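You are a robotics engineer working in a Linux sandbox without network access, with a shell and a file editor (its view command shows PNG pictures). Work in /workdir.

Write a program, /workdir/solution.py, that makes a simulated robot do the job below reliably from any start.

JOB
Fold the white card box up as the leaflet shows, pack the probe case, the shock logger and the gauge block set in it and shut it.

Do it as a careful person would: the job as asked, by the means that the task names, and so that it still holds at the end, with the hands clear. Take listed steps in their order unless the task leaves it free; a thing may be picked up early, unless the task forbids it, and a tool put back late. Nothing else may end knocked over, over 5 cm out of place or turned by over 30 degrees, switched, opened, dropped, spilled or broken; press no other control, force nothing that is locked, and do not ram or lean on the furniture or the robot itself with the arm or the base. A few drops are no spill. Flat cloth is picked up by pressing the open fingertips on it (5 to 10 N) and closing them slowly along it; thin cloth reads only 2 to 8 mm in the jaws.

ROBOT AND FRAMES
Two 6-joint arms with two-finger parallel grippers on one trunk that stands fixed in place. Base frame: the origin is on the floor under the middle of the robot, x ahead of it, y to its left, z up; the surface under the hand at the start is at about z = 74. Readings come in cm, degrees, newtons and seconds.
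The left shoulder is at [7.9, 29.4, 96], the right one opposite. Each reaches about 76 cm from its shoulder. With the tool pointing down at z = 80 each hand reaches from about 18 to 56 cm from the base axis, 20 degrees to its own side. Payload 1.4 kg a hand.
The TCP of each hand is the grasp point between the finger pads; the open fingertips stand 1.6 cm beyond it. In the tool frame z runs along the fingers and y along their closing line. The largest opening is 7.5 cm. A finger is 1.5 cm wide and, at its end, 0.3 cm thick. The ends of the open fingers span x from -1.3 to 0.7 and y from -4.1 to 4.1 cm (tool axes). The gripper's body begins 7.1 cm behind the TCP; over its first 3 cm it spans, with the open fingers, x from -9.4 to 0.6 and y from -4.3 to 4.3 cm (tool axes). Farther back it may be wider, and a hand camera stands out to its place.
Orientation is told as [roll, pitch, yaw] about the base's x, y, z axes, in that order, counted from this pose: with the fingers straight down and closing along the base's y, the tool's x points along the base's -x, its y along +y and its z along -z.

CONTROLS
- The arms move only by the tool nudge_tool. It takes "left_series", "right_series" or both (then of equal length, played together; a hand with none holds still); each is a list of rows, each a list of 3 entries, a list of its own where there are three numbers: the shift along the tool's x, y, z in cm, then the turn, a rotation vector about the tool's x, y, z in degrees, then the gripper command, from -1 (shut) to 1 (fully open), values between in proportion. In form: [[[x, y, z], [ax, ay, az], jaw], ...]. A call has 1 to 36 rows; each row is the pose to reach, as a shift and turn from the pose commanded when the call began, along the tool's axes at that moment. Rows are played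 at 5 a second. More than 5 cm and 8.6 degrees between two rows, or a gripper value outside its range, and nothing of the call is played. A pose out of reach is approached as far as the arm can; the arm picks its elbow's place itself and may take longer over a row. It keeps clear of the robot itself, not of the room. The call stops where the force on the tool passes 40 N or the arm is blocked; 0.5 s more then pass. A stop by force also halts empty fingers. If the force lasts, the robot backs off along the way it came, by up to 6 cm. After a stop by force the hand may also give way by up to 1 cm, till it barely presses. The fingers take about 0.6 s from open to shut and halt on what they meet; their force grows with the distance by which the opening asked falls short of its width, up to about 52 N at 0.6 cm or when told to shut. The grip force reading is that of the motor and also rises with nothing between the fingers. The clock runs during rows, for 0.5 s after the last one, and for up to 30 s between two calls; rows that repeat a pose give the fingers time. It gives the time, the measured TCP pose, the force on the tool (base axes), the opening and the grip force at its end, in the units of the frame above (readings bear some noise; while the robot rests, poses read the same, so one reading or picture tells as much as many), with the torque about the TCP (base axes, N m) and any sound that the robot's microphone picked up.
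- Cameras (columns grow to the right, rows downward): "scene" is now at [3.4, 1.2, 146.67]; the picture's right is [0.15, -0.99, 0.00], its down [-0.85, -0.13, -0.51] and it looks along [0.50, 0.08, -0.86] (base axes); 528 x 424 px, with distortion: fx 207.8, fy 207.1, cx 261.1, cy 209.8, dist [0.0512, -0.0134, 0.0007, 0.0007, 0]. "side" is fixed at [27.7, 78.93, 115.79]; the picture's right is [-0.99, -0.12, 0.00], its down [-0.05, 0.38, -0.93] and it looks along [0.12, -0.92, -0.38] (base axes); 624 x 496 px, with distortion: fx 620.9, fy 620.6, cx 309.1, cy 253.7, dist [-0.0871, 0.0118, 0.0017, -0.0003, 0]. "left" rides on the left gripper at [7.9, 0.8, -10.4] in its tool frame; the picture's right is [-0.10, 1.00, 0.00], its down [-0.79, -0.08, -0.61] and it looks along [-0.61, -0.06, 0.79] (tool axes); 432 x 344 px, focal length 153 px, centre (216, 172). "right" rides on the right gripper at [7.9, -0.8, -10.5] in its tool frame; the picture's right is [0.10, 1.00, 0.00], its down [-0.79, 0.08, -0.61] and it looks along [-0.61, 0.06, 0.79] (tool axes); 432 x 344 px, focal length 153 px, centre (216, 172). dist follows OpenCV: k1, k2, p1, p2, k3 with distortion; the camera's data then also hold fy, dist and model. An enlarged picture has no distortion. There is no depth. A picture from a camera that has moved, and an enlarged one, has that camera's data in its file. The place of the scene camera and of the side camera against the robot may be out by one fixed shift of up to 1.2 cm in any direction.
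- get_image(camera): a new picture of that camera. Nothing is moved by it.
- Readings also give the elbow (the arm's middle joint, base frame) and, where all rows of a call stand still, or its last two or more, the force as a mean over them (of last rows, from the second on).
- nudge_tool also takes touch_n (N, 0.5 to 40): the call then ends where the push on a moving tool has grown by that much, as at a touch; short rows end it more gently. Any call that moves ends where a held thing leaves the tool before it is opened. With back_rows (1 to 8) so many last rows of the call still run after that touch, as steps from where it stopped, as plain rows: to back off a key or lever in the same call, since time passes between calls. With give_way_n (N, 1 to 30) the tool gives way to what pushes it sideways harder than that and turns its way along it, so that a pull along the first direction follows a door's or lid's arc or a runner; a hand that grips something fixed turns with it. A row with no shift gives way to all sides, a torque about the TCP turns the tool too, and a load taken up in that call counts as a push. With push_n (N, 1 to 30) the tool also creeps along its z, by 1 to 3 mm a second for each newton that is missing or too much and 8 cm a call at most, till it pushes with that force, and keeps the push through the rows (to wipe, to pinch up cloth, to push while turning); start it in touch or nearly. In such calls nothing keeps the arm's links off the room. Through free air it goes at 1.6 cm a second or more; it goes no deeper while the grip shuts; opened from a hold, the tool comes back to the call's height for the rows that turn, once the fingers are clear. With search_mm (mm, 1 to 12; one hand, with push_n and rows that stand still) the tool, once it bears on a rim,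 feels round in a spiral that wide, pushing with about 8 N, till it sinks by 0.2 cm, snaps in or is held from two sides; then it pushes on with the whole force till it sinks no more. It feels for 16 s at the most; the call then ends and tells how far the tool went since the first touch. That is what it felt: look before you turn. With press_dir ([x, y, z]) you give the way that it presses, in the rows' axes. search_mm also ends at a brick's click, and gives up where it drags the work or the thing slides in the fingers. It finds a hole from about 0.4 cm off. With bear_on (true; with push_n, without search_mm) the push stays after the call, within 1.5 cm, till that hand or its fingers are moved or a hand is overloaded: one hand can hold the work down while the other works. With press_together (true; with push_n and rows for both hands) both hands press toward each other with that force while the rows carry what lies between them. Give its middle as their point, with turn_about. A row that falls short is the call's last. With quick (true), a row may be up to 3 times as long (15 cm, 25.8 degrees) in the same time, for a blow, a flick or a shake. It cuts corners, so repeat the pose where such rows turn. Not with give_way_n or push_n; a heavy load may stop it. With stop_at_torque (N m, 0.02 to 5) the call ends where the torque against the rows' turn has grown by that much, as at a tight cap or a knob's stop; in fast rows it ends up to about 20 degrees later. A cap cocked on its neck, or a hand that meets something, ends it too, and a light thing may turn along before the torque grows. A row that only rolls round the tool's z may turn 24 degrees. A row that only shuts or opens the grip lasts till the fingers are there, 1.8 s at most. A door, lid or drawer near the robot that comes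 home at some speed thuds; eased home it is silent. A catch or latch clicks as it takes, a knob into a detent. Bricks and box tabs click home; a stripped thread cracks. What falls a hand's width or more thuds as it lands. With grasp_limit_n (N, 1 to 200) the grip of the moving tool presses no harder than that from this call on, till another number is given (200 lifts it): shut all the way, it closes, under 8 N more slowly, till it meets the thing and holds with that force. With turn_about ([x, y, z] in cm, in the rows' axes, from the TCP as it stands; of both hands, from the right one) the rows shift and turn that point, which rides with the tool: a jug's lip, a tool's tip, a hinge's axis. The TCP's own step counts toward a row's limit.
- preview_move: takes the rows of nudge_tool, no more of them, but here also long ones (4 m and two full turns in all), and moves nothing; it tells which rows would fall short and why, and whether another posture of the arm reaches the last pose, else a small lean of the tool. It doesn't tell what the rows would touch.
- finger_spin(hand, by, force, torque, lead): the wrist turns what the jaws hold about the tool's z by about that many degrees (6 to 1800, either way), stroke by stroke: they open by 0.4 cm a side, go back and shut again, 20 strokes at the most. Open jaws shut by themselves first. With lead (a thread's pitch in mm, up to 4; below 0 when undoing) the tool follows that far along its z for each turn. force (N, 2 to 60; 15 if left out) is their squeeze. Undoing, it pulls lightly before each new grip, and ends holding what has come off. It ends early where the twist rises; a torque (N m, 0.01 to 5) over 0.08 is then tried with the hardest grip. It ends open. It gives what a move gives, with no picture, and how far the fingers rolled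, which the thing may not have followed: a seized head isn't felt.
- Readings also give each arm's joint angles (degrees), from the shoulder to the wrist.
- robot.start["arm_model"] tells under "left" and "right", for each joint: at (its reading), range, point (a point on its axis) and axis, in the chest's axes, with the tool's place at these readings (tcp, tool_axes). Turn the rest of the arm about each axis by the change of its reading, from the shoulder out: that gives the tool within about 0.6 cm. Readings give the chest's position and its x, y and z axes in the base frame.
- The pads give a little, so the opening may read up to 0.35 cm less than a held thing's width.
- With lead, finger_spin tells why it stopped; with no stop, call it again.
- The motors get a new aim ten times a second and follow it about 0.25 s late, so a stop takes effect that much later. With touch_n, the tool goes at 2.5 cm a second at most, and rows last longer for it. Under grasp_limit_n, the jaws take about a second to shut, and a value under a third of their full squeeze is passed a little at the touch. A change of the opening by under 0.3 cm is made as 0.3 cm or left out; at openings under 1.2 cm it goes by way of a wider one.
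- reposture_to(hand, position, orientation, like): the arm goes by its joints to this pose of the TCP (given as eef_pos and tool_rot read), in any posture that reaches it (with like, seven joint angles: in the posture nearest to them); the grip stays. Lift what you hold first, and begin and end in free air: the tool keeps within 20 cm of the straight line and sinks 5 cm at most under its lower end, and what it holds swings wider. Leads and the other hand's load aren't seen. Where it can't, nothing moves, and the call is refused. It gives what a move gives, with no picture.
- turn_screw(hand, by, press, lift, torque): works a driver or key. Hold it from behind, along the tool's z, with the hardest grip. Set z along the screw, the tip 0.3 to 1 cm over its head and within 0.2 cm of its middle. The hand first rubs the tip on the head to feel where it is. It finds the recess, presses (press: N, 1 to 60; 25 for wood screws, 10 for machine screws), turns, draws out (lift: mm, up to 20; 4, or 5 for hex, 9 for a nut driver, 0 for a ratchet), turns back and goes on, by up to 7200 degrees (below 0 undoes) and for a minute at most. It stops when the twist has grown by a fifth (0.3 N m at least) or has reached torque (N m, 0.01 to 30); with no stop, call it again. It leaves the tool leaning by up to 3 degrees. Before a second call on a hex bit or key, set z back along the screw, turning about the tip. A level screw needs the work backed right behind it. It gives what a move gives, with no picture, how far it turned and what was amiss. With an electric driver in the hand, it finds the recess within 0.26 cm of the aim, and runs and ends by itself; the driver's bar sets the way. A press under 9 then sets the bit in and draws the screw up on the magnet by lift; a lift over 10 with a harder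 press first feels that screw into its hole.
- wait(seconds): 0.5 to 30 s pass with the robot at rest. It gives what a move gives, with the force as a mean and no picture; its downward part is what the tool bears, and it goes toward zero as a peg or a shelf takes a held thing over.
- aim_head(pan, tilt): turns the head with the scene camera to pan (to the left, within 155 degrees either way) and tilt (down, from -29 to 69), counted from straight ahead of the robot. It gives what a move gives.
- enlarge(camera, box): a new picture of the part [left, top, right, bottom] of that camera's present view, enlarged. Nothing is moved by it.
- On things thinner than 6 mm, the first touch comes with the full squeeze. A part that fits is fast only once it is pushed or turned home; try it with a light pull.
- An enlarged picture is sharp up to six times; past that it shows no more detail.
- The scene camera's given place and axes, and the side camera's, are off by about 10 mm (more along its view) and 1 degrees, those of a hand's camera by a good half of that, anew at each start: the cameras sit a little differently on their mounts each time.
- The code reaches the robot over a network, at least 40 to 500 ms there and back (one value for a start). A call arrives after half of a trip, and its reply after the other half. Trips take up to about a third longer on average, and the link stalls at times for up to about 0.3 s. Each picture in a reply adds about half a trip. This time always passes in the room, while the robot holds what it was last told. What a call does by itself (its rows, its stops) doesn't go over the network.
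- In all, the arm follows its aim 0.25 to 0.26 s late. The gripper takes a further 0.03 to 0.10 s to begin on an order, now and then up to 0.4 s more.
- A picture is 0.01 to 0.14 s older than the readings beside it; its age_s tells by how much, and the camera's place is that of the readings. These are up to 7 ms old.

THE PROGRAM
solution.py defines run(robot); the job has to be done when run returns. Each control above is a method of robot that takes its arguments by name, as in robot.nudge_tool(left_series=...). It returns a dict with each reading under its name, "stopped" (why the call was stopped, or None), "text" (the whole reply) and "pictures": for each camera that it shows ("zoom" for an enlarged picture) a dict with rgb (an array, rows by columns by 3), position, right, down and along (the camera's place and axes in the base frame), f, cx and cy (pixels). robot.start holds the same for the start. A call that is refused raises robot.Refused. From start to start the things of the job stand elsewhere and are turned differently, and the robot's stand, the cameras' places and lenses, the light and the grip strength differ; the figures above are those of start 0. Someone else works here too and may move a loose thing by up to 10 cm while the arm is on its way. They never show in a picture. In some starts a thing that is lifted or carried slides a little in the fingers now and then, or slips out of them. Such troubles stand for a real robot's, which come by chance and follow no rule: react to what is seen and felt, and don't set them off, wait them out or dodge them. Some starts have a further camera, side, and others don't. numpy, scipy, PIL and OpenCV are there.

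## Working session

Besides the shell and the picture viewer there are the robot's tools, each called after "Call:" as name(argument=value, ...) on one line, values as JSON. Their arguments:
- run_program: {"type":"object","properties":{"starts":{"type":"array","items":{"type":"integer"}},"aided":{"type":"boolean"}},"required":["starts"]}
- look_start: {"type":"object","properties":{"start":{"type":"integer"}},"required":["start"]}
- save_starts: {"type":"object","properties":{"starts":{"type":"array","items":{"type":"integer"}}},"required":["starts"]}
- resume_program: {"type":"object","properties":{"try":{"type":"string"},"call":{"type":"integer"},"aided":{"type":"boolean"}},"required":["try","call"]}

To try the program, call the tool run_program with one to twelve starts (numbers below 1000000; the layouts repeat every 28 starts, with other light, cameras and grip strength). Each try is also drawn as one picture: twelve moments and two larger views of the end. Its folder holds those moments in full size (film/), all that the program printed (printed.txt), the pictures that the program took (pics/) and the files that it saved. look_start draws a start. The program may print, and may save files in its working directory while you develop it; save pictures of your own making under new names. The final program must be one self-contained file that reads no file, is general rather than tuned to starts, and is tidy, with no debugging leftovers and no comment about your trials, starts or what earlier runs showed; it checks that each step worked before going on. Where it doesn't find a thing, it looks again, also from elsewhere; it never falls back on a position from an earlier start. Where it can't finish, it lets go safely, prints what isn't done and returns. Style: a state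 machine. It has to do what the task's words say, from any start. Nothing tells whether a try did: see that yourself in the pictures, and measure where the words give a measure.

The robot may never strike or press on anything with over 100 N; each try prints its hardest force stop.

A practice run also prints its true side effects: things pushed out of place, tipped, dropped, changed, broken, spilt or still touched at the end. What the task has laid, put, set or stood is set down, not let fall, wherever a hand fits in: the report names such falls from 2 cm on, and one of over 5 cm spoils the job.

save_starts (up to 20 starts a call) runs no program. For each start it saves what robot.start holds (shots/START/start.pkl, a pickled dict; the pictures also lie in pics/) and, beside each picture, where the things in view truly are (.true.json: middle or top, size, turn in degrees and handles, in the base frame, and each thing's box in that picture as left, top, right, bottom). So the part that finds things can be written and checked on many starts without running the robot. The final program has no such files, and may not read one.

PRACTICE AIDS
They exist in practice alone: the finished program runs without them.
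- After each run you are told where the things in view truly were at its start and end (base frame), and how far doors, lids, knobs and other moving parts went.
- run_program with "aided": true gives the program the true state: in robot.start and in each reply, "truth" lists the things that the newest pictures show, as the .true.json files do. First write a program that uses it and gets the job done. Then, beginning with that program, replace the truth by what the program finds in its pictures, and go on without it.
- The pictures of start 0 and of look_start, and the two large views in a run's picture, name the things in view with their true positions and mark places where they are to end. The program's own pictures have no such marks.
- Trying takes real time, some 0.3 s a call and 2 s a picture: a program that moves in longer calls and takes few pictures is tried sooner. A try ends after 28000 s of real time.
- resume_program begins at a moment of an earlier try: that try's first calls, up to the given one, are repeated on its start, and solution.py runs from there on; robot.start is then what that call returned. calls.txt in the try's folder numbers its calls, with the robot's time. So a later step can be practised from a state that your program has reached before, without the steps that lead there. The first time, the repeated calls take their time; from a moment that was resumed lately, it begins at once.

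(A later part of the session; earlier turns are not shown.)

```bash
cd /workdir; cat src/a_geom.py src/b_blank.py src/c_vision.py
```

```text
import re

import cv2
import numpy as np
from scipy.optimize import least_squares
from scipy.spatial.transform import Rotation

UP = np.array([0.0, 0.0, 1.0])
TOOL_DOWN = np.diag([-1.0, 1.0, -1.0])
TABLE = 74.0
TIP = np.array([0.0, 0.0, 1.6])
OPEN = 7.5


class Trouble(Exception):
    """A step did not work."""


# ---------------------------------------------------------------- geometry

def vec(*values):
    return np.array(values, float)


def unit(v):
    v = np.asarray(v, float)
    return v / np.linalg.norm(v)


def sind(a):
    return np.sin(np.radians(a))


def cosd(a):
    return np.cos(np.radians(a))


def wrap(a):
    return (a + 180.0) % 360.0 - 180.0


def rot(axis, degrees):
    x, y, z = unit(axis)
    k = np.array([[0, -z, y], [z, 0, -x], [-y, x, 0]])
    return np.eye(3) + sind(degrees) * k + (1 - cosd(degrees)) * k @ k


def rotvec(matrix):
    return Rotation.from_matrix(matrix).as_rotvec(degrees=True)


def rigid(turn=None, shift=(0, 0, 0)):
    pose = np.eye(4)
    if turn is not None:
        pose[:3, :3] = turn
    pose[:3, 3] = shift
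    return pose


def turn_about(point, axis, degrees):
    turn = rot(axis, degrees)
    return rigid(turn, np.asarray(point, float) - turn @ point)


def inverse(pose):
    return rigid(pose[:3, :3].T, -pose[:3, :3].T @ pose[:3, 3])


def apply(pose, points):
    return np.asarray(points, float) @ pose[:3, :3].T + pose[:3, 3]


def planar(x, y, z, yaw):
    return rigid(rot(UP, yaw), (x, y, z))


def raised(pose, height):
    return rigid(None, height * UP) @ pose


def heading(azimuth):
    return vec(cosd(azimuth), sind(azimuth), 0)


def azimuth_of(way):
    return np.degrees(np.arctan2(way[1], way[0]))


def aim(tip, z, x, point=TIP):
    """Tool pose with `point` at `tip`, the fingers along z and the camera toward x."""
    z = unit(z)
    x = unit(np.asarray(x, float) - z * (z @ x))
    turn = np.array([x, np.cross(z, x), z]).T
    return rigid(turn, np.asarray(tip, float) - turn @ point)


def leaning(tip, azimuth, lean, camera):
    """Tool pose whose body leans toward `azimuth`, with its camera toward the azimuth `camera`."""
    turn = rot(heading(azimuth + 90), lean)
    return aim(tip, turn @ -UP, turn @ heading(camera))


def blend(a, b, share):
    turn = Rotation.from_rotvec(share * rotvec(a[:3, :3].T @ b[:3, :3]), degrees=True)
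    return rigid(a[:3, :3] @ turn.as_matrix(), a[:3, 3] + share * (b[:3, 3] - a[:3, 3]))


def gap(a, b):
    """Distance (cm) and angle (degrees) between two poses."""
    return np.linalg.norm(a[:3, 3] - b[:3, 3]), np.linalg.norm(rotvec(a[:3, :3].T @ b[:3, :3]))


def from_reading(position, rpy):
    return rigid(Rotation.from_euler("xyz", rpy, degrees=True).as_matrix() @ TOOL_DOWN, position)


class Chain:
    """Kinematics of one arm, from the model that the robot gives."""

    JOINTS = [0, 1, 3, 4, 5, 6]

    def __init__(self, model, chest):
        self.zero = np.array(model["at"])[self.JOINTS]
        self.limits = np.array(model["range"])[self.JOINTS]
        self.points = apply(chest, np.array(model["point"])[self.JOINTS])
        self.axes = np.array([chest[:3, :3] @ unit(model["axis"][j]) for j in self.JOINTS])
        u, _, v = np.linalg.svd(np.array(model["tool_axes"]).T)
        self.tool = chest @ rigid(u @ v, model["tcp"])

    def forward(self, q):
        """Tool pose, and a point and the direction of each joint's axis."""
        pose, points, axes = np.eye(4), [], []
        for point, axis, angle in zip(self.points, self.axes, q - self.zero):
            points.append(apply(pose, point))
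            axes.append(pose[:3, :3] @ axis)
            pose = pose @ turn_about(point, axis, angle)
        return pose @ self.tool, np.array(points), np.array(axes)

    def solve(self, goal, q, limited=True):
        """Joint angles for a tool pose, and by how much (cm) they miss it."""
        q = np.array(q, float)
        for _ in range(40):
            pose, points, axes = self.forward(q)
            error = np.r_[goal[:3, 3] - pose[:3, 3],
                          20 * np.radians(rotvec(goal[:3, :3] @ pose[:3, :3].T))]
            if error @ error < 1e-4:
                break
            jac = np.vstack([np.cross(axes, pose[:3, 3] - points).T, 20 * axes.T])
            step = np.degrees(jac.T @ np.linalg.solve(jac @ jac.T + 0.5 * np.eye(6), error))
            moved = q + step * min(1.0, 25 / np.abs(step).max())
            moved = np.clip(moved, *self.limits.T) if limited else moved
            if np.abs(moved - q).max() < 1e-3:
                break
            q = moved
        return q, np.linalg.norm(error)


    def posture(self, goal, q):
        """Like solve, but also tried from the middle of the wrist's range."""
        found = self.solve(goal, q)
        if found[1] < 0.2:
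            return found
        return min(found, self.solve(goal, np.r_[self.zero[:3], 45, 90, 0]), key=lambda result: result[1])

# ---------------------------------------------------------------- the card blank
# Box frame: origin under the floor's middle, x toward the front wall, z up.

CARD = 0.3
FLOOR_X, FLOOR_Y = 8.16, 9.15
WALL = 4.9
EAR_X = 7.82
TOP_X, INNER_X, INNER_END = 13.07, 13.76, 18.3
LID_X, FLAP_X, FLAP_END = -13.06, -28.35, -32.4
WING_Y, WING_END = 8.73, 12.8


def rectangle(x0, x1, y0, y1):
    return [(x0, y0), (x1, y0), (x1, y1), (x0, y1)]


def mirrored(half):
    return half + [(x, -y) for x, y in reversed(half)]


def blank_panels():
    """name: (parent, a point on its crease, the way it extends from there, convex outlines)."""
    tab = [(INNER_END - 0.1, 3.3), (18.6, 3.5), (18.6, 6.5), (INNER_END - 0.1, 6.7)]
    panels = {
        "floor": (None, (0, 0), (1, 0), [rectangle(-FLOOR_X, FLOOR_X, -FLOOR_Y, FLOOR_Y)]),
        "front": ("floor", (FLOOR_X, 0), (1, 0), [rectangle(FLOOR_X, TOP_X, -FLOOR_Y, FLOOR_Y)]),
        "top": ("front", (TOP_X, 0), (1, 0), [rectangle(TOP_X, INNER_X, -8.7, 8.7)]),
        "inner": ("top", (INNER_X, 0), (1, 0),
                  [mirrored([(INNER_X, 8.7), (INNER_END, 8.5)]), tab, [(x, -y) for x, y in tab]]),
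        "back": ("floor", (-FLOOR_X, 0), (-1, 0), [rectangle(LID_X, -FLOOR_X, -FLOOR_Y, FLOOR_Y)]),
        "lid": ("back", (LID_X, 0), (-1, 0), [rectangle(FLAP_X, LID_X, -WING_Y, WING_Y)]),
        "flap": ("lid", (FLAP_X, 0), (-1, 0), [mirrored([(FLAP_X, 8.15), (FLAP_END, 7.0)])]),
    }
    rim = FLOOR_Y + WALL
    sided = {
        "side": ("floor", (0, FLOOR_Y), (0, 1), rectangle(-EAR_X, EAR_X, FLOOR_Y, rim)),
        "front ear": ("side", (EAR_X, 0), (1, 0),
                      [(EAR_X, 9.38), (13.7, 9.38), (13.7, 12.72), (11.6, 13.82), (EAR_X, 13.82)]),
        "back ear": ("side", (-EAR_X, 0), (-1, 0),
                     [(-EAR_X, 9.38), (-13.38, 9.38), (-13.38, 12.78), (-11.35, 13.82), (-EAR_X, 13.82)]),
        "wing": ("lid", (0, WING_Y), (0, 1),
                 [(-13.6, WING_Y), (-13.82, 9.54), (-14.35, 10.36), (-15.25, 11.17), (-16.45, 11.99),
                  (-18.0, WING_END), (-26.0, WING_END), (-27.6, WING_Y)]),
    }
    for mark, s in (("+", 1), ("-", -1)):
        for name, (parent, (px, py), (dx, dy), outline) in sided.items():
            parent += mark if parent == "side" else ""
            panels[name + mark] = (parent, (px, s * py), (dx, s * dy), [[(x, s * y) for x, y in outline]])
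    return panels


PANELS = blank_panels()
HINGES = [name for name in PANELS if name != "floor"]
SLOTS = [rectangle(7.22, 7.68, 3.2, 6.8), rectangle(7.22, 7.68, -6.8, -3.2)]


def crease(name):
    """A point on a panel's crease and the axis about which it rises, on the flat blank."""
    _, (px, py), (dx, dy), _ = PANELS[name]
    return vec(px, py, CARD / 2), vec(dy, -dx, 0)


def lineage(name):
    return [] if name == "floor" else [name] + lineage(PANELS[name][0])


def riders(name):
    return [n for n in HINGES if name in lineage(n)]


def panel_poses(angles):
    """Where each panel of the flat blank has gone in the box frame, for these crease angles."""
    poses = {"floor": np.eye(4)}
    for name in HINGES:
        poses[name] = poses[PANELS[name][0]] @ turn_about(*crease(name), angles[name])
    return poses


class Piece:
    """A convex slab of a panel, as half spaces; its cut faces are dark, its creases white."""

    def __init__(self, panel, outline):
        corners = np.array(outline, float)
        following = np.roll(corners, -1, axis=0)
        if np.sum(corners[:, 0] * following[:, 1] - corners[:, 1] * following[:, 0]) < 0:
            corners = corners[::-1]
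            following = np.roll(corners, -1, axis=0)
        self.panel, self.corners, self.following = panel, corners, following
        along = following - corners
        outward = np.c_[along[:, 1], -along[:, 0]] / np.linalg.norm(along, axis=1)[:, None]
        self.normals = np.vstack([np.c_[outward, np.zeros(len(corners))], UP, -UP])
        self.offsets = np.r_[np.sum(outward * corners, axis=1), CARD, 0.0]
        joints = [n for n in HINGES if panel in (n, PANELS[n][0])]
        folded = [any(np.abs((np.array([a, b]) - PANELS[n][1]) @ PANELS[n][2]).max() < 0.02 for n in joints)
                  for a, b in zip(corners, following)]
        self.white = np.r_[folded, True, True].astype(bool)


PIECES = [Piece(name, outline) for name, (_, _, _, outlines) in PANELS.items() for outline in outlines]
SLOT_PIECES = [Piece("floor", outline) for outline in SLOTS]


def edge_samples(spacing):
    """Points along all outlines on the flat blank: panel, point, direction of the edge."""
    names, points, ways = [], [], []
    for piece in PIECES + SLOT_PIECES:
        for a, b in zip(piece.corners, piece.following):
            count = int(np.linalg.norm(b - a) / spacing)
            for share in (np.arange(count) + 0.5) / max(count, 1):
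                names.append(piece.panel)
                points.append(np.r_[a + share * (b - a), CARD])
                ways.append(np.r_[unit(b - a), 0.0])
    return np.array(names), np.array(points), np.array(ways)


# Tones as in View.tone, against white card that faces up.
WOOD_TONE, CUT_TONE = (-0.38, -0.8), (-0.8, -0.8)


def face_tones(piece, pose):
    """Faces darken as they turn from the lamps, and the outer ones take on the table's colour."""
    rise = piece.normals @ pose[2, :3]
    tones = np.c_[np.interp(rise, (-1, 0, 0.4, 0.85), (-1.2, -0.57, -0.42, 0)), np.interp(rise, (-1, 0, 0.8), (-0.8, -0.15, 0))]
    tones[-1] += np.interp(rise[-1], (-1, 0, 0.6), (0, 1, 0)) * vec(-0.25, -0.3)
    tones[~piece.white] = CUT_TONE
    return tones


def cast(poses, origin, rays):
    """Depth at which each ray meets the card (inf if it does not) and the tone to be seen there."""
    depth, tone = np.full(len(rays), np.inf), np.tile(np.float32(WOOD_TONE), (len(rays), 1))
    rays = rays.astype(np.float32)
    for piece in PIECES:
        pose = poses[piece.panel]
        start = apply(inverse(pose), origin)
        slope = (piece.normals @ pose[:3, :3].T).astype(np.float32) @ rays.T
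        slope[slope == 0] = 1e-9
        reach = (piece.offsets - piece.normals @ start).astype(np.float32)[:, None] / slope
        entering = np.where(slope < 0, reach, -np.inf)
        enter = entering.max(axis=0)
        hit = np.flatnonzero((enter < np.where(slope > 0, reach, np.inf).min(axis=0))
                             & (enter > 0) & (enter < depth))
        depth[hit] = enter[hit]
        tone[hit] = face_tones(piece, pose)[entering[:, hit].argmax(axis=0)]
        if piece.panel == "floor":
            spot = start + enter[hit, None] * (rays[hit] @ pose[:3, :3])
            for slot in SLOT_PIECES:
                tone[hit[np.all(spot @ slot.normals[:-2].T < slot.offsets[:-2], axis=1)]] = CUT_TONE
    return depth, tone

# ---------------------------------------------------------------- pictures

class View:
    """One pinhole picture. `tone` holds the logarithms of its brightness and its blueness."""

    def __init__(self, picture):
        self.rgb = np.asarray(picture["rgb"]).astype(np.float32)
        self.f, self.centre = picture["f"], vec(picture["cx"], picture["cy"]) - 0.5
        u, _, v = np.linalg.svd(np.array([picture["right"], picture["down"], picture["along"]]).T)
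        self.reported = rigid(u @ v, picture["position"])
        smooth = cv2.GaussianBlur(self.rgb, (0, 0), 0.5)
        self.light = smooth.mean(axis=2)
        self.tone = np.dstack([np.log(self.light + 8), 2.5 * np.log((smooth[..., 2] + 8) / (smooth[..., 0] + 8))])
        self.usable = np.zeros(self.light.shape, np.uint8)
        self.usable[3:-3, 3:-3] = 1
        self.panels = list(PANELS)

    def project(self, camera, points):
        """Pixels and depths of points given in the frame that `camera` is given in."""
        local = (np.asarray(points, float) - camera[:3, 3]) @ camera[:3, :3]
        depth = np.maximum(local[..., 2], 1e-3)
        return self.centre + self.f * local[..., :2] / depth[..., None], local[..., 2]

    def rays(self, camera, pixels):
        flat = (np.asarray(pixels, float) - self.centre) / self.f
        return np.concatenate([flat, np.ones(flat.shape[:-1] + (1,))], axis=-1) @ camera[:3, :3].T

    def hide(self, camera, hull):
        """Mark the picture of a convex body as unusable."""
        pixels, depth = self.project(camera, hull)
        if np.all(depth > 0.5):
            outline = cv2.convexHull(np.clip(pixels, -4000, 4000).round().astype(np.int32))
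            cv2.fillConvexPoly(self.usable, outline, 0)
            cv2.polylines(self.usable, [outline], True, 0, 5)

    @staticmethod
    def sample(image, pixels):
        pixels = pixels.astype(np.float32)
        return cv2.remap(image, pixels[..., 0], pixels[..., 1], cv2.INTER_LINEAR, borderValue=0)


def hand_hulls(opening):
    """Convex bodies (tool frame) that cover the fingers and the gripper's body."""
    half = max(4.5, opening / 2 + 2.7)
    hulls = [np.array([(x, y, z) for x, z in ((-0.5, -5.6), (-9.6, -4.2), (-9.6, -9), (-1.5, -9))
                       for y in (-half, half)])]
    for s in (1, -1):
        sections = ((0.7, 1.7, 0.35), (-0.6, 1.7, 0.35), (0.7, -5.6, 2.5), (-9.4, -4.2, 1.0), (-6, -5.6, 2.5))
        hulls.append(np.array([(x, s * (opening / 2 + t), z) for x, z, thick in sections for t in (0, thick)]))
    return hulls


WRIST_HULLS = [np.array([(x, y, z) for x in xs for y in (-half, half) for z in zs])
               for xs, half, zs in (((-8, 0), 4, (-9, -24)), ((0, 10), 2, (-10.5, -14)))]


class Edges:
    """The card's outlines as one picture should show them, matched across each edge."""

    STEP = 2 / 3
    HALF = 6
    SAMPLES = edge_samples(0.55)

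    def __init__(self, view, camera, angles, reach, only):
        chosen = np.isin(self.SAMPLES[0], only)
        names, points, ways = (a[chosen] for a in self.SAMPLES)
        poses = panel_poses(angles)
        for name in set(names):
            own, pose = names == name, poses[name]
            points[own, 2] = CARD * (apply(inverse(pose), camera[:3, 3])[2] > CARD / 2)
            points[own], ways[own] = apply(pose, points[own]), ways[own] @ pose[:3, :3].T
        pixels, depth = view.project(camera, points)
        along = view.project(camera, points + 0.1 * ways)[0] - pixels
        length = np.linalg.norm(along, axis=1)
        normals = np.c_[along[:, 1], -along[:, 0]] / np.maximum(length, 1e-9)[:, None]
        across = self.STEP * np.arange(-self.HALF, self.HALF + 1) + 0.02
        strips = pixels[:, None] + across[:, None] * normals[:, None]
        keep = np.flatnonzero((depth > 2) & (length > 0.12) & view.sample(view.usable, strips).all(axis=1))
        met, tone = cast(poses, camera[:3, 3], view.rays(camera, strips[keep]).reshape(-1, 3))
        met, tone = met.reshape(-1, len(across)), tone.reshape(-1, len(across), 2)
        contrast = np.linalg.norm(np.ptp(tone[:, self.HALF - 2:self.HALF + 3], axis=1), axis=1)
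        seen = (met[:, self.HALF] > depth[keep] - 0.5) & (contrast > 0.25)
        keep, pattern = keep[seen], tone[seen]
        self.names, self.points, self.pixels = names[keep], points[keep], pixels[keep]
        self.normals, self.depth = normals[keep], depth[keep]
        self.weights = np.minimum(1.0, length[keep] * 4)
        self.reach = int(reach / self.STEP)
        self.scores = np.zeros((len(keep), 2 * self.reach + 1), np.float32)
        if len(keep):
            self.polarity = 2 * (pattern[:, :3, 0].mean(axis=1) - pattern[:, -3:, 0].mean(axis=1))
            self.match(view, cv2.GaussianBlur(pattern, (7, 1), 1.2, borderType=cv2.BORDER_REPLICATE))

    def match(self, view, pattern):
        """Score from 0 to 1 of each edge point for each shift along its normal."""
        across = self.STEP * np.arange(-self.HALF - self.reach, self.HALF + self.reach + 1)
        strips = self.pixels[:, None] + across[:, None] * self.normals[:, None]
        along = self.normals[:, None, ::-1] * (1.5, -1.5)

        def windows(profiles):
            return np.lib.stride_tricks.sliding_window_view(profiles, pattern.shape[1], axis=1)

        tone = windows(sum(view.sample(view.tone, strips + k * along) for k in (-1, 0, 1)) / 3)
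        pattern = pattern - pattern.mean(axis=1, keepdims=True)
        energy = np.sum(pattern ** 2, axis=1)[:, None] + 1e-6
        total = energy.sum(axis=2)
        response = np.einsum("nsck,nkc->nsc", tone, pattern)
        likeness = response / np.sqrt(energy * pattern.shape[1]) / (tone.std(axis=3) + 0.012)
        self.response = response.sum(axis=2) / total
        self.weights = self.weights * np.clip(total[:, 0] / 1.2, 0.2, 1)
        self.scores = (np.clip(np.sum(likeness * energy, axis=2) / total, 0, 1) ** 2
                       * np.clip((self.response - 0.15) / 0.3, 0, 1)
                       * windows(view.sample(view.usable, strips)).all(axis=2))

    def best(self, spread):
        """The likeliest shift (pixels) of each point within about `spread`, and its score."""
        shifts = self.STEP * np.arange(-self.reach, self.reach + 1)
        rows = np.arange(len(self.scores))
        k = np.clip((self.scores * np.exp(-0.5 * (shifts / spread) ** 2)).argmax(axis=1), 2, len(shifts) - 3)
        k += np.argmax([self.response[rows, k + d] for d in (-1, 0, 1)], axis=0) - 1
        a, b, c = (self.response[rows, k + d] for d in (-1, 0, 1))
        fine = np.clip(0.5 * (c - a) / np.maximum(2 * b - a - c, 1e-6), -1, 1)
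        return shifts[k] + self.STEP * fine, self.scores[rows, k]

    def agreement(self):
        """Score of each point where the model has it."""
        return self.scores[:, self.reach - 1:self.reach + 2].max(axis=1)


class Estimate:
    """Kalman estimate of the box's place, its crease angles and the errors of the arms' joints."""

    BOX = np.arange(3)
    ANGLE = {name: 3 + i for i, name in enumerate(HINGES)}
    ERROR = {"left": np.arange(17, 23), "right": np.arange(23, 29)}
    BLOOM = 29
    JOINT_ERROR = vec(0.7, 1.0, 1.0, 2.5, 2.5, 2.5)

    def __init__(self):
        self.mean = np.zeros(30)
        self.cov = np.diag(np.r_[[0.1] * 3, [0.3] * 14, self.JOINT_ERROR, self.JOINT_ERROR, 0.3] ** 2)
        self.slack = np.zeros(3)
        self.random = np.random.default_rng(0)

    def box(self, mean=None):
        x, y, yaw = (self.mean if mean is None else mean)[self.BOX]
        return planar(x, y, TABLE, yaw)

    def angles(self, mean=None):
        return {name: (self.mean if mean is None else mean)[i] for name, i in self.ANGLE.items()}

    def loosen(self, indices, spread):
        self.cov[indices, indices] += np.square(spread)

    def expect(self, name, angle, spread):
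        i = self.ANGLE[name]
        self.mean[i], self.cov[i, :], self.cov[:, i] = angle, 0, 0
        self.cov[i, i] = spread ** 2

    def edges(self, view, mean, reach, only=None):
        camera = view.locate(mean[self.ERROR[view.source]])[0]
        return Edges(view, inverse(self.box(mean)) @ camera, self.angles(mean), reach, only or view.panels)

    def jacobian(self, view, mean, edges):
        """Pixels that each edge point moves along its normal for a unit of each unknown."""
        camera, twists = view.locate(mean[self.ERROR[view.source]])
        box, degree = self.box(mean), np.pi / 180
        points = apply(box, edges.points)
        flat = (edges.pixels - view.centre) / view.f
        pull = np.c_[edges.normals, -np.sum(edges.normals * flat, axis=1)] @ camera[:3, :3].T
        pull *= (view.f / edges.depth)[:, None]
        wrench = np.c_[pull, np.cross(points, pull)]
        jac = np.zeros((len(points), len(mean)))
        jac[:, :2] = pull[:, :2]
        jac[:, 2] = wrench @ twist(box[:3, 3], UP) * degree
        poses = panel_poses(self.angles(mean))
        for name, i in self.ANGLE.items():
            point, axis = crease(name)
            pose = box @ poses[name]
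            rides = np.isin(edges.names, riders(name))
            jac[rides, i] = wrench[rides] @ twist(apply(pose, point), pose[:3, :3] @ axis) * degree
        jac[:, self.ERROR[view.source]] = -wrench @ twists.T
        jac[:, self.BLOOM] = edges.polarity
        return jac

    def search(self, view, mean, cov, reach=24):
        """Coarse fit: draw states from the prior and keep narrowing on those that score best."""
        edges = self.edges(view, mean, reach)
        if len(edges.names) < 20:
            return mean
        values, vectors = np.linalg.eigh(cov)
        root = vectors * np.sqrt(np.maximum(values, 0))
        jac = self.jacobian(view, mean, edges) @ root / edges.STEP
        _, strength, ways = np.linalg.svd(jac, full_matrices=False)
        ways = ways[strength > 0.7 * np.sqrt(len(jac))]
        if not len(ways):
            return mean
        jac, rows = (jac @ ways.T).astype(np.float32), np.arange(len(jac))
        centre, shape = np.zeros(len(ways)), np.eye(len(ways))
        for blur in (5.0, 4.0, 3.0, 2.0, 1.5):
            scores = cv2.GaussianBlur(edges.scores, (31, 1), blur, borderType=cv2.BORDER_CONSTANT)
            scores[:, [0, -1]] = 0
            draws = centre + self.random.standard_normal((800, len(ways))) @ shape.T
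            index = np.clip(draws.astype(np.float32) @ jac.T + edges.reach + 0.5, 0, 2 * edges.reach)
            total = scores[rows, index.astype(int)] @ edges.weights - 0.25 * np.sum(draws ** 2, axis=1)
            elite = draws[np.argsort(-total)[:30]]
            centre = elite.mean(axis=0)
            shape = np.linalg.cholesky(0.9 * np.cov(elite.T).reshape(shape.shape) + 0.1 * shape @ shape.T)
        return mean + root @ ways.T @ centre

    def refine(self, view, mean, prior, cov, spreads=(6.0, 3.0, 1.5, 1.0)):
        """Robust least squares from `mean` on. Gives the state, its covariance and the last edges."""
        information = np.linalg.inv(cov)
        for spread in spreads:
            edges = self.edges(view, mean, 2 * spread + 2)
            if len(edges.names) < 20:
                return prior, cov, edges
            jac = self.jacobian(view, mean, edges)
            shifts, scores = edges.best(spread * 1.5)
            step = np.zeros(len(mean))
            for _ in range(5):
                weights = 0.5 * edges.weights * scores / (1 + ((shifts - jac @ step) / (0.6 * spread)) ** 2) ** 2
                normal = information + jac.T @ (weights[:, None] * jac)
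                step = np.linalg.solve(normal, jac.T @ (weights * shifts) + information @ (prior - mean))
            mean = mean + step
        return mean, np.linalg.inv(normal), edges

    def scan(self, view, mean, name, low, high):
        """The angle of one crease, between two bounds, at which its panels match the picture best."""
        trial, best = mean.copy(), (-np.inf, mean[self.ANGLE[name]])
        for angle in np.arange(low, high + 0.1, 3.0):
            trial[self.ANGLE[name]] = angle
            edges = self.edges(view, trial, 2, riders(name))
            best = max(best, (np.sum(edges.weights * (edges.agreement() - 0.3)), angle))
        return best[1]

    def widened(self, factor):
        cov = self.cov.copy()
        cov[self.BOX, self.BOX] += (factor * self.slack) ** 2
        return cov

    def place(self, view):
        """Fit the view's panels; where the box may have slid, try other places until one fits."""
        around = [(np.cos(a), np.sin(a)) for a in np.arange(8) * np.pi / 4]
        offsets = [(0, 0)] + [(r * x, r * y) for r in (2.5, 5.0) for x, y in around if self.slack[0] > 0.4]
        best = (-np.inf, 0.0, self.mean)
        for offset in offsets:
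            mean = self.mean.copy()
            mean[:2] += self.slack[:2] * offset
            mean, _, edges = self.refine(view, self.search(view, mean, self.widened(1)), self.mean, self.widened(3))
            share, amount = merit(edges)
            if share * amount > best[0]:
                best = (share * amount, share, mean)
            if best[1] > 0.8 and best[0] > 50:
                break
        return best[2]

    def update(self, view, unknown):
        """Take in a picture, if the blank can be fitted to it. Gives the merit of the fit."""
        view.panels = [name for name in PANELS if not set(lineage(name)) & set(unknown)]
        mean = self.place(view)
        for name, bounds in unknown.items():
            mean[self.ANGLE[name]] = self.scan(view, mean, name, *bounds)
            self.expect(name, mean[self.ANGLE[name]], 6.0)
        view.panels = list(PANELS)
        mean, cov, edges = self.refine(view, mean, self.mean, self.widened(3), (4.0, 2.5, 1.5, 1.0)[-4 if unknown else -2:])
        share, amount = merit(edges)
        if share > 0.5:
            self.mean, self.cov, self.slack = mean, cov, np.zeros(3)
        return share, amount


def twist(point, axis):
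    """Motion of a unit turn (one radian) about an axis through a point."""
    return np.r_[np.cross(point, axis), axis]


def merit(edges):
    """Share of the expected edges that the picture bears out, and their amount."""
    found = np.sum(edges.weights * (edges.agreement() > 0.35))
    return found / (np.sum(edges.weights) + 5.0), found


def finger_apex(opening, s):
    """The corner of a fingertip (tool frame) that stands out in the hand's own camera."""
    return vec(0.5, s * (opening / 2 + 0.12), 1.6)


def find_apex(view, mount, opening, s):
    """Pixel of the end of one dark finger against a lighter ground, or None."""
    apex = finger_apex(opening, s)
    (guess, behind), depth = view.project(mount, [apex, apex + vec(-0.5, s * 0.12, -1.0)])
    forward = unit(guess - behind)
    scale = view.f / depth[0]
    a, b = np.meshgrid(np.arange(-1.3, 1.3, 0.02), np.arange(-1.6, 1.4, 0.02))
    pixels = guess + scale * (b[..., None] * forward + a[..., None] * vec(forward[1], -forward[0]))
    patch = view.sample(view.light, pixels)
    dark, ground = np.percentile(patch[:25], 10), np.percentile(patch[-50:], 30)
    if ground < 1.6 * dark + 10:
        return None
    _, labels = cv2.connectedComponents((patch < (dark + ground) / 2 + 3).astype(np.uint8))
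    sizes = np.bincount(labels[:10].ravel(), minlength=2)
    rows, columns = np.nonzero(labels == 1 + sizes[1:].argmax())
    if len(rows) < 300 or rows.max() > len(patch) - 5:
        return None
    end = rows >= rows.max() - 6
    return pixels[rows.max(), int(round(columns[end].mean()))]


def mount_shift(sightings):
    """Shift of a hand camera in the tool frame that brings the fingertips to where they are seen."""
    rows, sides = [], []
    for view, mount, apex, pixel in sightings:
        ray = unit(view.rays(mount, pixel))
        rows.append(np.eye(3) - np.outer(ray, ray))
        sides.append(rows[-1] @ (apex - mount[:3, 3]))
    rows, sides = np.vstack(rows + [0.05 * np.eye(3)]), np.concatenate(sides + [np.zeros(3)])
    shift = np.linalg.lstsq(rows, sides, rcond=None)[0]
    return shift, np.abs(rows @ shift - sides)[:-3].max()
```

```bash
cd /workdir; cat src/c_world.py src/d_rig.py
```

```text
# ---------------------------------------------------------------- the table from above

GOODS = {"gauge block set": (7.0, 4.6, 1.9), "shock logger": (7.5, 4.2, 2.0), "probe case": (11.5, 3.4, 2.0)}


def goods_masks(rgb):
    """Where a picture shows the colour of each of the goods, once its colour cast is taken out."""
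    pixels = rgb[::3, ::3].reshape(-1, 3) + 1
    pixels = pixels[(pixels.min(axis=1) > 90) & (pixels.max(axis=1) < 250)]
    white = np.ones(3, np.float32)
    if len(pixels) > 100:
        warmth = np.log(pixels[:, 0] / pixels[:, 2])
        grey = pixels[np.abs(warmth - np.percentile(warmth[warmth > -0.2], 15)) < 0.06]
        white = np.median(grey / grey[:, 1:2], axis=0).astype(np.float32)
    hue, saturation, value = cv2.split(cv2.cvtColor(cv2.GaussianBlur(rgb, (0, 0), 0.6) / white, cv2.COLOR_RGB2HSV))
    strong = saturation * value > 16
    return {"gauge block set": strong & (np.abs(wrap(hue + 2)) < 14) & (saturation > 0.22),
            "shock logger": strong & (hue > 41) & (hue < 75) & (saturation > 0.22),
            "probe case": strong & (np.abs(hue - 220) < 22) & (saturation > 0.22)}


def disc(cells):
    return cv2.getStructuringElement(cv2.MORPH_ELLIPSE, (2 * cells + 1, 2 * cells + 1))


def depth_in(mask):
    return np.minimum(cv2.distanceTransform(mask.astype(np.uint8), cv2.DIST_L2, 5), 100)


def slab_corners(angles):
    """The corners of each convex piece of the card, in the box frame."""
    poses = panel_poses(angles)
    return [apply(poses[piece.panel], np.c_[piece.corners, np.full(len(piece.corners), CARD)]) for piece in PIECES]


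class Plan:
    """A picture of the head camera redrawn on a grid of the table's plane, and sorted into wood and pale."""

    CELL = 0.4
    ORIGIN = vec(4.0, -76.0)
    SHAPE = (210, 340)

    def __init__(self, view):
        camera = view.reported
        self.view, self.eye = view, camera[:3, 3]
        self.offset = np.zeros(2)
        grid = self.ORIGIN + self.CELL * np.stack(np.indices(self.SHAPE), axis=-1)
        pixels = view.project(camera, np.dstack([grid, np.full(self.SHAPE, TABLE)]))[0]
        self.rgb = view.sample(cv2.GaussianBlur(view.rgb, (0, 0), 0.8), pixels)
        self.seen = view.sample(view.usable, pixels) > 0
        r, g, b = self.rgb.transpose(2, 0, 1)
        warmth, hue = np.log((r + 3) / (b + 3)), (g - b) / np.maximum(r - b, 1)
        sample = self.seen & (np.abs(grid - (42, -15)) < (16, 40)).all(axis=2) & (r > 60)
        if sample.sum() < 500:
            raise Trouble("the table is not in view")
        sample &= warmth > np.percentile(warmth[sample], 85) - 0.15
        typical, bright = np.median(warmth[sample]), np.median(r[sample])
        self.wood = self.seen & (np.abs(warmth - typical - 0.06) < 0.24) & (hue > 0.3) & (r > 0.42 * bright)
        self.pale = self.seen & (warmth < typical - 0.2) & (warmth > typical - 0.7) & (r > 0.7 * bright)

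    def cells(self, points):
        return (np.asarray(points)[..., :2] - self.ORIGIN) / self.CELL

    def shadow(self, box, angles):
        """Outlines (in cells) on the table's plane of what the card hides from the camera."""
        outlines = []
        for corners in slab_corners(angles):
            ray = apply(box, corners) - self.eye
            outlines.append(self.cells(self.eye + ray * (TABLE - self.eye[2]) / ray[:, 2:]))
        return outlines

    @staticmethod
    def draw(outlines, shape):
        image = np.zeros(shape, np.uint8)
        for outline in outlines:
            cv2.fillConvexPoly(image, np.round(16 * outline[:, ::-1]).astype(np.int32), 1, shift=4)
        return image

    def find(self, angles, near):
        """The place (x, y, yaw) at which the blank's outline fits the pale area best, and a score up to 1."""
        half, best = 100, (-np.inf, None)
        evidence = np.pad(self.pale.astype(np.float32) - self.wood, half)
        for yaw in np.arange(20.0, 161.0, 3.0):
            box = planar(near[0], near[1], TABLE, yaw)
            inside = self.draw([cells - self.cells(near) + half for cells in self.shadow(box, angles)],
                               (2 * half + 1,) * 2)
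            ring = cv2.dilate(inside, disc(4)) - inside
            pattern = (0.5 * inside / inside.sum() - 0.5 * ring / ring.sum()).astype(np.float32)
            _, score, _, (j, i) = cv2.minMaxLoc(cv2.matchTemplate(evidence, pattern, cv2.TM_CCORR))
            if score > best[0]:
                best = (score, np.r_[self.ORIGIN + self.CELL * vec(i, j), yaw])
        return best[1], best[0]

    def chart(self, box, angles):
        """Measure for each cell how far it is from the tray, from other things and from the table's edge."""
        card = cv2.dilate(self.draw(self.shadow(box, angles), self.SHAPE), disc(2)) > 0
        wood = cv2.morphologyEx(self.wood.astype(np.uint8), cv2.MORPH_OPEN, disc(2))
        _, labels, stats, _ = cv2.connectedComponentsWithStats(wood | card)
        own = wood & (labels == 1 + stats[1:, cv2.CC_STAT_AREA].argmax())
        top = cv2.fillConvexPoly(np.zeros(self.SHAPE, np.uint8), cv2.convexHull(cv2.findNonZero(own)), 1)
        things = cv2.erode(top, disc(3)) & ~self.wood & ~card & self.seen
        things = cv2.morphologyEx(things, cv2.MORPH_OPEN, disc(2))
        _, labels = cv2.connectedComponents(things)
        coloured = np.any(list(goods_masks(self.rgb).values()), axis=0) & (things > 0)
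        tray = np.isin(labels, np.flatnonzero(np.bincount(labels[coloured], minlength=1) > 40)).astype(np.uint8)
        if tray.any():
            corners = cv2.boxPoints(cv2.minAreaRect(cv2.findNonZero(tray)))
            cv2.fillConvexPoly(tray, corners.round().astype(np.int32), 1)
        self.maps = {name: self.CELL * (depth_in(free) - depth_in(~free))
                     for name, free in (("tray", tray == 0), ("tall", (things == 0) | (tray > 0)), ("edge", top > 0))}

    def clearance(self, name, points):
        cells = self.cells(points[..., :2] + self.offset).round().astype(int)
        cells = np.clip(cells, 0, np.array(self.SHAPE) - 1)
        return self.maps[name][cells[..., 0], cells[..., 1]]


def sight_goods(view, camera, name):
    """Place (x, y, azimuth) of one of the goods lying flat, from the outline of its colour; or None."""
    mask = cv2.morphologyEx(goods_masks(view.rgb)[name].astype(np.uint8) & view.usable, cv2.MORPH_CLOSE, disc(3))
    count, labels, stats, _ = cv2.connectedComponentsWithStats(cv2.morphologyEx(mask, cv2.MORPH_OPEN, disc(1)))
    size = np.array(GOODS[name])
    corners = (np.array(list(np.ndindex(2, 2, 2))) - (0.5, 0.5, 0)) * size
    ways = np.array([heading(azimuth)[:2] for azimuth in range(0, 360, 10)])
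    free = cv2.erode(view.usable, disc(3))
    for label in 1 + np.argsort(-stats[1:, cv2.CC_STAT_AREA])[:3]:
        hull = cv2.convexHull(cv2.findNonZero((labels == label).astype(np.uint8)))[:, 0]
        rays = view.rays(camera, hull)
        if rays[:, 2].max() > -0.1:
            continue
        top = camera[:3, 3] + rays * (TABLE + CARD + size[2] - camera[2, 3]) / rays[:, 2:]
        centre, sides, turn = cv2.minAreaRect(top[:, :2].astype(np.float32))
        farthest = hull[(hull @ ways.T).argmax(axis=0)]
        open_ways = free[farthest[:, 1], farthest[:, 0]] > 0
        scale = view.f / np.linalg.norm(top.mean(axis=0) - camera[:3, 3])

        def misfit(place):
            pixels = view.project(camera, apply(planar(place[0], place[1], TABLE + CARD, place[2]), corners))[0]
            beyond = ((pixels @ ways.T).max(axis=0) - np.sum(farthest * ways, axis=1) - 0.5) / scale
            return np.where(open_ways, beyond, np.minimum(beyond, 0))

        fit = least_squares(misfit, [*centre, turn + 90 * (sides[1] > sides[0])], loss="soft_l1", f_scale=0.15)
        if open_ways.mean() > 0.6 and np.abs(fit.fun).mean() < 0.45:
            return fit.x
    return None


# ---------------------------------------------------------------- the robot

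HANDS = ("left", "right")
OTHER = {"left": "right", "right": "left"}
PARKED = {"left": (22, 46, 100), "right": (18, -54, 100)}
GIVE = vec(0.75, 0.75, 0.72, 4.0, 4.0, 4.0)  # degrees that each soft joint yields to 1 N m


class Lost(Trouble):
    """The box is not where it was."""


class Arm:
    """What is known of one arm: its kinematics, its last command and its camera's mount."""

    def __init__(self, name, start):
        self.name = name
        chest = rigid(np.array(start["chest axes"]).T, start["chest position"])
        self.chain = Chain(start["arm_model"][name], chest)
        self.mount_shift = np.zeros(3)
        self.note(start)
        self.command, self.asked = self.pose, self.opening
        self.seen_at = self.q

    def note(self, reply):
        self.pose = from_reading(reply[self.name + "_eef_pos"], reply[self.name + "_tool_rot"])
        rough = np.array(reply[self.name + "_joint angles"])[Chain.JOINTS]
        self.q = self.chain.solve(self.pose, rough, limited=False)[0]
        self.opening = reply[self.name + "_gripper_width"]
        self.grip = reply[self.name + "_finger_force"]
        self.force = np.array(reply.get(self.name + "_mean force", reply[self.name + "_wrist_force"]))


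class Rig:
    """Moves the hands in the box's frame and keeps the estimate up to date from their cameras."""

    def __init__(self, robot):
        self.robot = robot
        self.arms = {hand: Arm(hand, robot.start) for hand in HANDS}
        self.estimate = Estimate()
        self.plan = None
        self.clicks = 0

    def call(self, control, **arguments):
        try:
            reply = getattr(self.robot, control)(**arguments)
        except self.robot.Refused as refusal:
            raise Trouble("the robot refused: %s" % refusal) from refusal
        if "left_eef_pos" in reply:
            for arm in self.arms.values():
                arm.note(reply)
        self.clicks += sum(sounds.count("click") for sounds in re.findall(r"heard:(.*)", reply["text"]))
        return reply

    def wait(self, seconds):
        self.call("wait", seconds=seconds)

    def box(self):
        return self.estimate.box()

    def angle(self, name):
        return self.estimate.angles()[name]

    def error(self, hand):
        return self.estimate.mean[Estimate.ERROR[hand]]

    def tool(self, hand):
        """True pose of a tool in the base frame."""
        arm = self.arms[hand]
        return arm.chain.forward(arm.q + self.error(hand))[0]

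    def local(self, hand):
        return inverse(self.box()) @ self.tool(hand)

    def bearing(self, hand, point):
        """Azimuth and distance from a point to an arm's base, in the box frame."""
        way = apply(inverse(self.box()), self.arms[hand].chain.points[0]) - point
        return azimuth_of(way), np.hypot(way[0], way[1])

    # -- seeing

    def hand_view(self, hand, picture):
        arm, other, view = self.arms[hand], self.arms[OTHER[hand]], View(picture)
        view.source = hand
        view.mount = rigid(None, arm.mount_shift) @ inverse(arm.pose) @ view.reported
        view.camera = self.tool(hand) @ view.mount
        for hull in hand_hulls(arm.opening):
            view.hide(view.mount, hull)
        for hull in hand_hulls(other.opening) + WRIST_HULLS:
            view.hide(view.camera, apply(self.tool(other.name), hull))
        q = arm.q

        def locate(error):
            tool, points, axes = arm.chain.forward(q + error)
            return tool @ view.mount, np.radians([twist(p, a) for p, a in zip(points, axes)])

        view.locate = locate
        return view

    def picture(self, hand):
        return self.hand_view(hand, self.call("get_image", camera=hand)["pictures"][hand])

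    def overview(self):
        """The whole work place through the head camera, with both arms out of the way."""
        self.park(*HANDS)
        self.call("aim_head", pan=-5, tilt=58)
        view = View(self.call("get_image", camera="scene")["pictures"]["scene"])
        pixels = view.project(view.reported, [(x, y, TABLE) for x in (18, 72) for y in (-58, 42)])[0]
        pixels = np.clip(pixels, 0, view.light.shape[::-1]).astype(int)
        box = [*pixels.min(axis=0).tolist(), *pixels.max(axis=0).tolist()]
        return View(self.call("enlarge", camera="scene", box=box)["pictures"]["zoom"])

    def calibrate(self, hand):
        """Find where a hand's camera sits from the fingertips in its own picture."""
        arm, sightings = self.arms[hand], []
        view = self.hand_view(hand, self.call("enlarge", camera=hand, box=[136, 96, 296, 224])["pictures"]["zoom"])
        for s in (1, -1):
            pixel = find_apex(view, view.mount, arm.opening, s)
            if pixel is None:
                return False
            sightings.append((view, view.mount, finger_apex(arm.opening, s), pixel))
        shift, misfit = mount_shift(sightings)
        if misfit < 0.08:
            arm.mount_shift = arm.mount_shift + shift
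        return misfit < 0.08

    def glance(self, hand, unknown=None):
        """Fit the blank to a new picture. `unknown` gives bounds for creases that may be anywhere."""
        estimate, arm = self.estimate, self.arms[hand]
        view = self.picture(hand)
        travel = np.abs(arm.q - arm.seen_at).max()
        estimate.loosen(Estimate.ERROR[hand], Estimate.JOINT_ERROR * min(0.3, 0.08 + travel / 200))
        arm.seen_at = arm.q
        return estimate.update(view, unknown or {})

    def look(self, hand, unknown=None):
        """Like glance, but the blank has to be found."""
        if self.glance(hand, unknown)[0] < 0.3:
            raise Lost("the box is not where it was")

    def disturb(self, shift, turn):
        """The box may have slid by about so much, and what stands of it may have given a little."""
        self.estimate.slack = np.hypot(self.estimate.slack, [shift, shift, turn])
        self.estimate.loosen([i for name, i in Estimate.ANGLE.items() if abs(self.angle(name)) > 5], 1.5)

    # -- moving

    def order(self, hand, pose, force=None, point=TIP):
        """The pose to command for a true pose (base frame) at which `point` pushes with `force`."""
        arm = self.arms[hand]
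        q, miss = arm.chain.posture(pose, arm.q)
        if miss > 1.5:
            raise Trouble("the %s hand cannot reach %s" % (hand, pose[:3, 3].round()))
        _, points, axes = arm.chain.forward(q)
        if force is not None:
            q = q + GIVE * (np.cross(axes, apply(pose, point) - points) @ force) / 100
        return arm.chain.forward(np.clip(q - self.error(hand), *arm.chain.limits.T))[0]

    def play(self, rows, carrying=False, **options):
        """Play rows of (commanded pose, opening) for one or both hands. True if all were reached.

        A stop also takes the push from a hand that holds the work, so that is taken up again. So are
        the rows, if it was only card that slipped from between the fingers."""
        idle, whole = [hand for hand in HANDS if hand not in rows], True
        for _ in range(12):
            count = max(len(series) for series in rows.values())
            rows = {hand: series + series[-1:] * (count - len(series)) for hand, series in rows.items()}
            arguments = {}
            for hand, series in rows.items():
                back = inverse(self.arms[hand].command)
                arguments[hand + "_series"] = [
                    [(back @ pose)[:3, 3].tolist(), rotvec((back @ pose)[:3, :3]).tolist(),
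                     float(np.clip(2 * opening / OPEN - 1, -1, 1))] for pose, opening in series[:36]]
            reply = self.call("nudge_tool", **arguments, **options)
            halt = re.search(r"stopped in row (\d+)", reply["text"])
            done = int(halt.group(1)) if halt else min(count, 36)
            for hand, series in rows.items():
                self.arms[hand].command, self.arms[hand].asked = series[min(done, count) - 1]
            wanted = {hand: [(arm.command, arm.asked)] for hand, arm in self.arms.items()}
            fell_short = [hand for hand in HANDS if hand + " hand out of reach" in reply["text"]]
            for hand in HANDS if reply["stopped"] else fell_short:
                self.arms[hand].command = self.arms[hand].pose
            if fell_short or reply["stopped"] and (carrying or "left the tool" not in reply["text"]):
                if not (whole and idle and reply["stopped"]):
                    return False
                rows, whole = {hand: self.rows(hand, wanted[hand], 4.0) for hand in idle}, False
            elif reply["stopped"]:
                rows = {hand: self.rows(hand, wanted[hand] + rows.get(hand, [])[done:], 4.0) for hand in HANDS}
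            elif done < count:
                rows = {hand: series[done:] for hand, series in rows.items()}
            else:
                return whole
        return False

    def rows(self, hand, waypoints, step):
        """Short rows along straight lines through (commanded pose, opening) waypoints."""
        arm, series = self.arms[hand], []
        last, width = arm.command, arm.asked
        for pose, opening in waypoints:
            opening = width if opening is None else opening
            distance, angle = gap(last, pose)
            count = int(max(1, np.ceil(distance / step), np.ceil(angle / min(8.0, 4 * step))))
            series += [(blend(last, pose, k / count), width + (opening - width) * k / count)
                       for k in range(1, count + 1)]
            last, width = pose, opening
        return series

    def move(self, hand, stops, step=3.0, **options):
        """Move through stops of (true pose in the box frame, opening[, force, point that pushes])."""
        return self.move_both({hand: stops}, step, **options)

    def move_both(self, stops, step=3.0, **options):
        box, rows = self.box(), {}
        for hand, series in stops.items():
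            waypoints = [(self.order(hand, box @ pose, *([box[:3, :3] @ load[0], *load[1:]] if load else [])), opening)
                         for pose, opening, *load in series]
            rows[hand] = self.rows(hand, waypoints, step)
        return self.play(rows, **options)

    def journey(self, hand, goal, opening, height):
        """Rows up to a height, across and down to a pose (base frame), the wrist turning as its joints can."""
        arm, goal = self.arms[hand], self.order(hand, goal)
        start, end = (raised(pose, max(0.0, TABLE + height - apply(pose, TIP)[2])) for pose in (arm.pose, goal))
        if gap(start, end)[0] < 6 and gap(start, end)[1] < 30:
            return self.rows(hand, [(goal, opening)], 3.0)
        first = arm.chain.posture(start, arm.q)[0]
        last = arm.chain.posture(end, first)[0]
        waypoints = []
        for share in np.linspace(0, 1, 2 + int(np.abs(last - first).max() / 25)):
            q = first + share * (last - first)
            pose = rigid(arm.chain.forward(q)[0][:3, :3], start[:3, 3] + share * (end - start)[:3, 3])
            q = np.clip(arm.chain.solve(pose, q)[0], *(arm.chain.limits + (2, -2)).T)
            waypoints.append((arm.chain.forward(q)[0], opening if share else None))
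        return self.rows(hand, waypoints + [(goal, opening)], 4.0)

    def travel(self, hand, pose, opening, height=11.0):
        """Go through free air to a pose in the box frame, and come to rest there."""
        if not self.play({hand: self.journey(hand, self.box() @ pose, opening, height)}, grasp_limit_n=200):
            raise Trouble("the %s hand was held up on its way" % hand)
        self.trim(hand)

    def park(self, *hands):
        goals = {hand: aim(PARKED[hand], -UP, (-1, 0, 0)) for hand in hands}
        rows = {hand: self.journey(hand, goal, OPEN, 20.0) for hand, goal in goals.items()
                if gap(self.tool(hand), goal)[0] > 4}
        if rows and not self.play(rows, grasp_limit_n=200):
            raise Trouble("a hand was held up on its way back")

    def let_go(self, hand, opening=None, height=8.0):
        """Take the load off a hand, open it and lift it."""
        pose, opening = self.local(hand), opening or self.arms[hand].opening
        self.move(hand, [(pose, opening)] * 3 + [(raised(pose, height), opening)], 2.0, grasp_limit_n=200)

    def trim(self, hand):
        """In free air the arm rests close to its command: take that for the command."""
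        arm = self.arms[hand]
        lag = arm.chain.solve(arm.command, arm.q, limited=False)[0] - arm.q
        arm.command = arm.chain.forward(arm.q + np.clip(lag, -0.2, 0.2))[0]

    def reaches(self, hand, poses, margin=4.0):
        """Whether an arm can take these poses (base frame) with its joints off their ends."""
        chain, q = self.arms[hand].chain, self.arms[hand].q
        for pose in poses:
            q, miss = chain.posture(pose, q)
            if miss > 0.2 or np.abs(q[:, None] - chain.limits).min() < margin or q[2] < 20:
                return False
        return True
```

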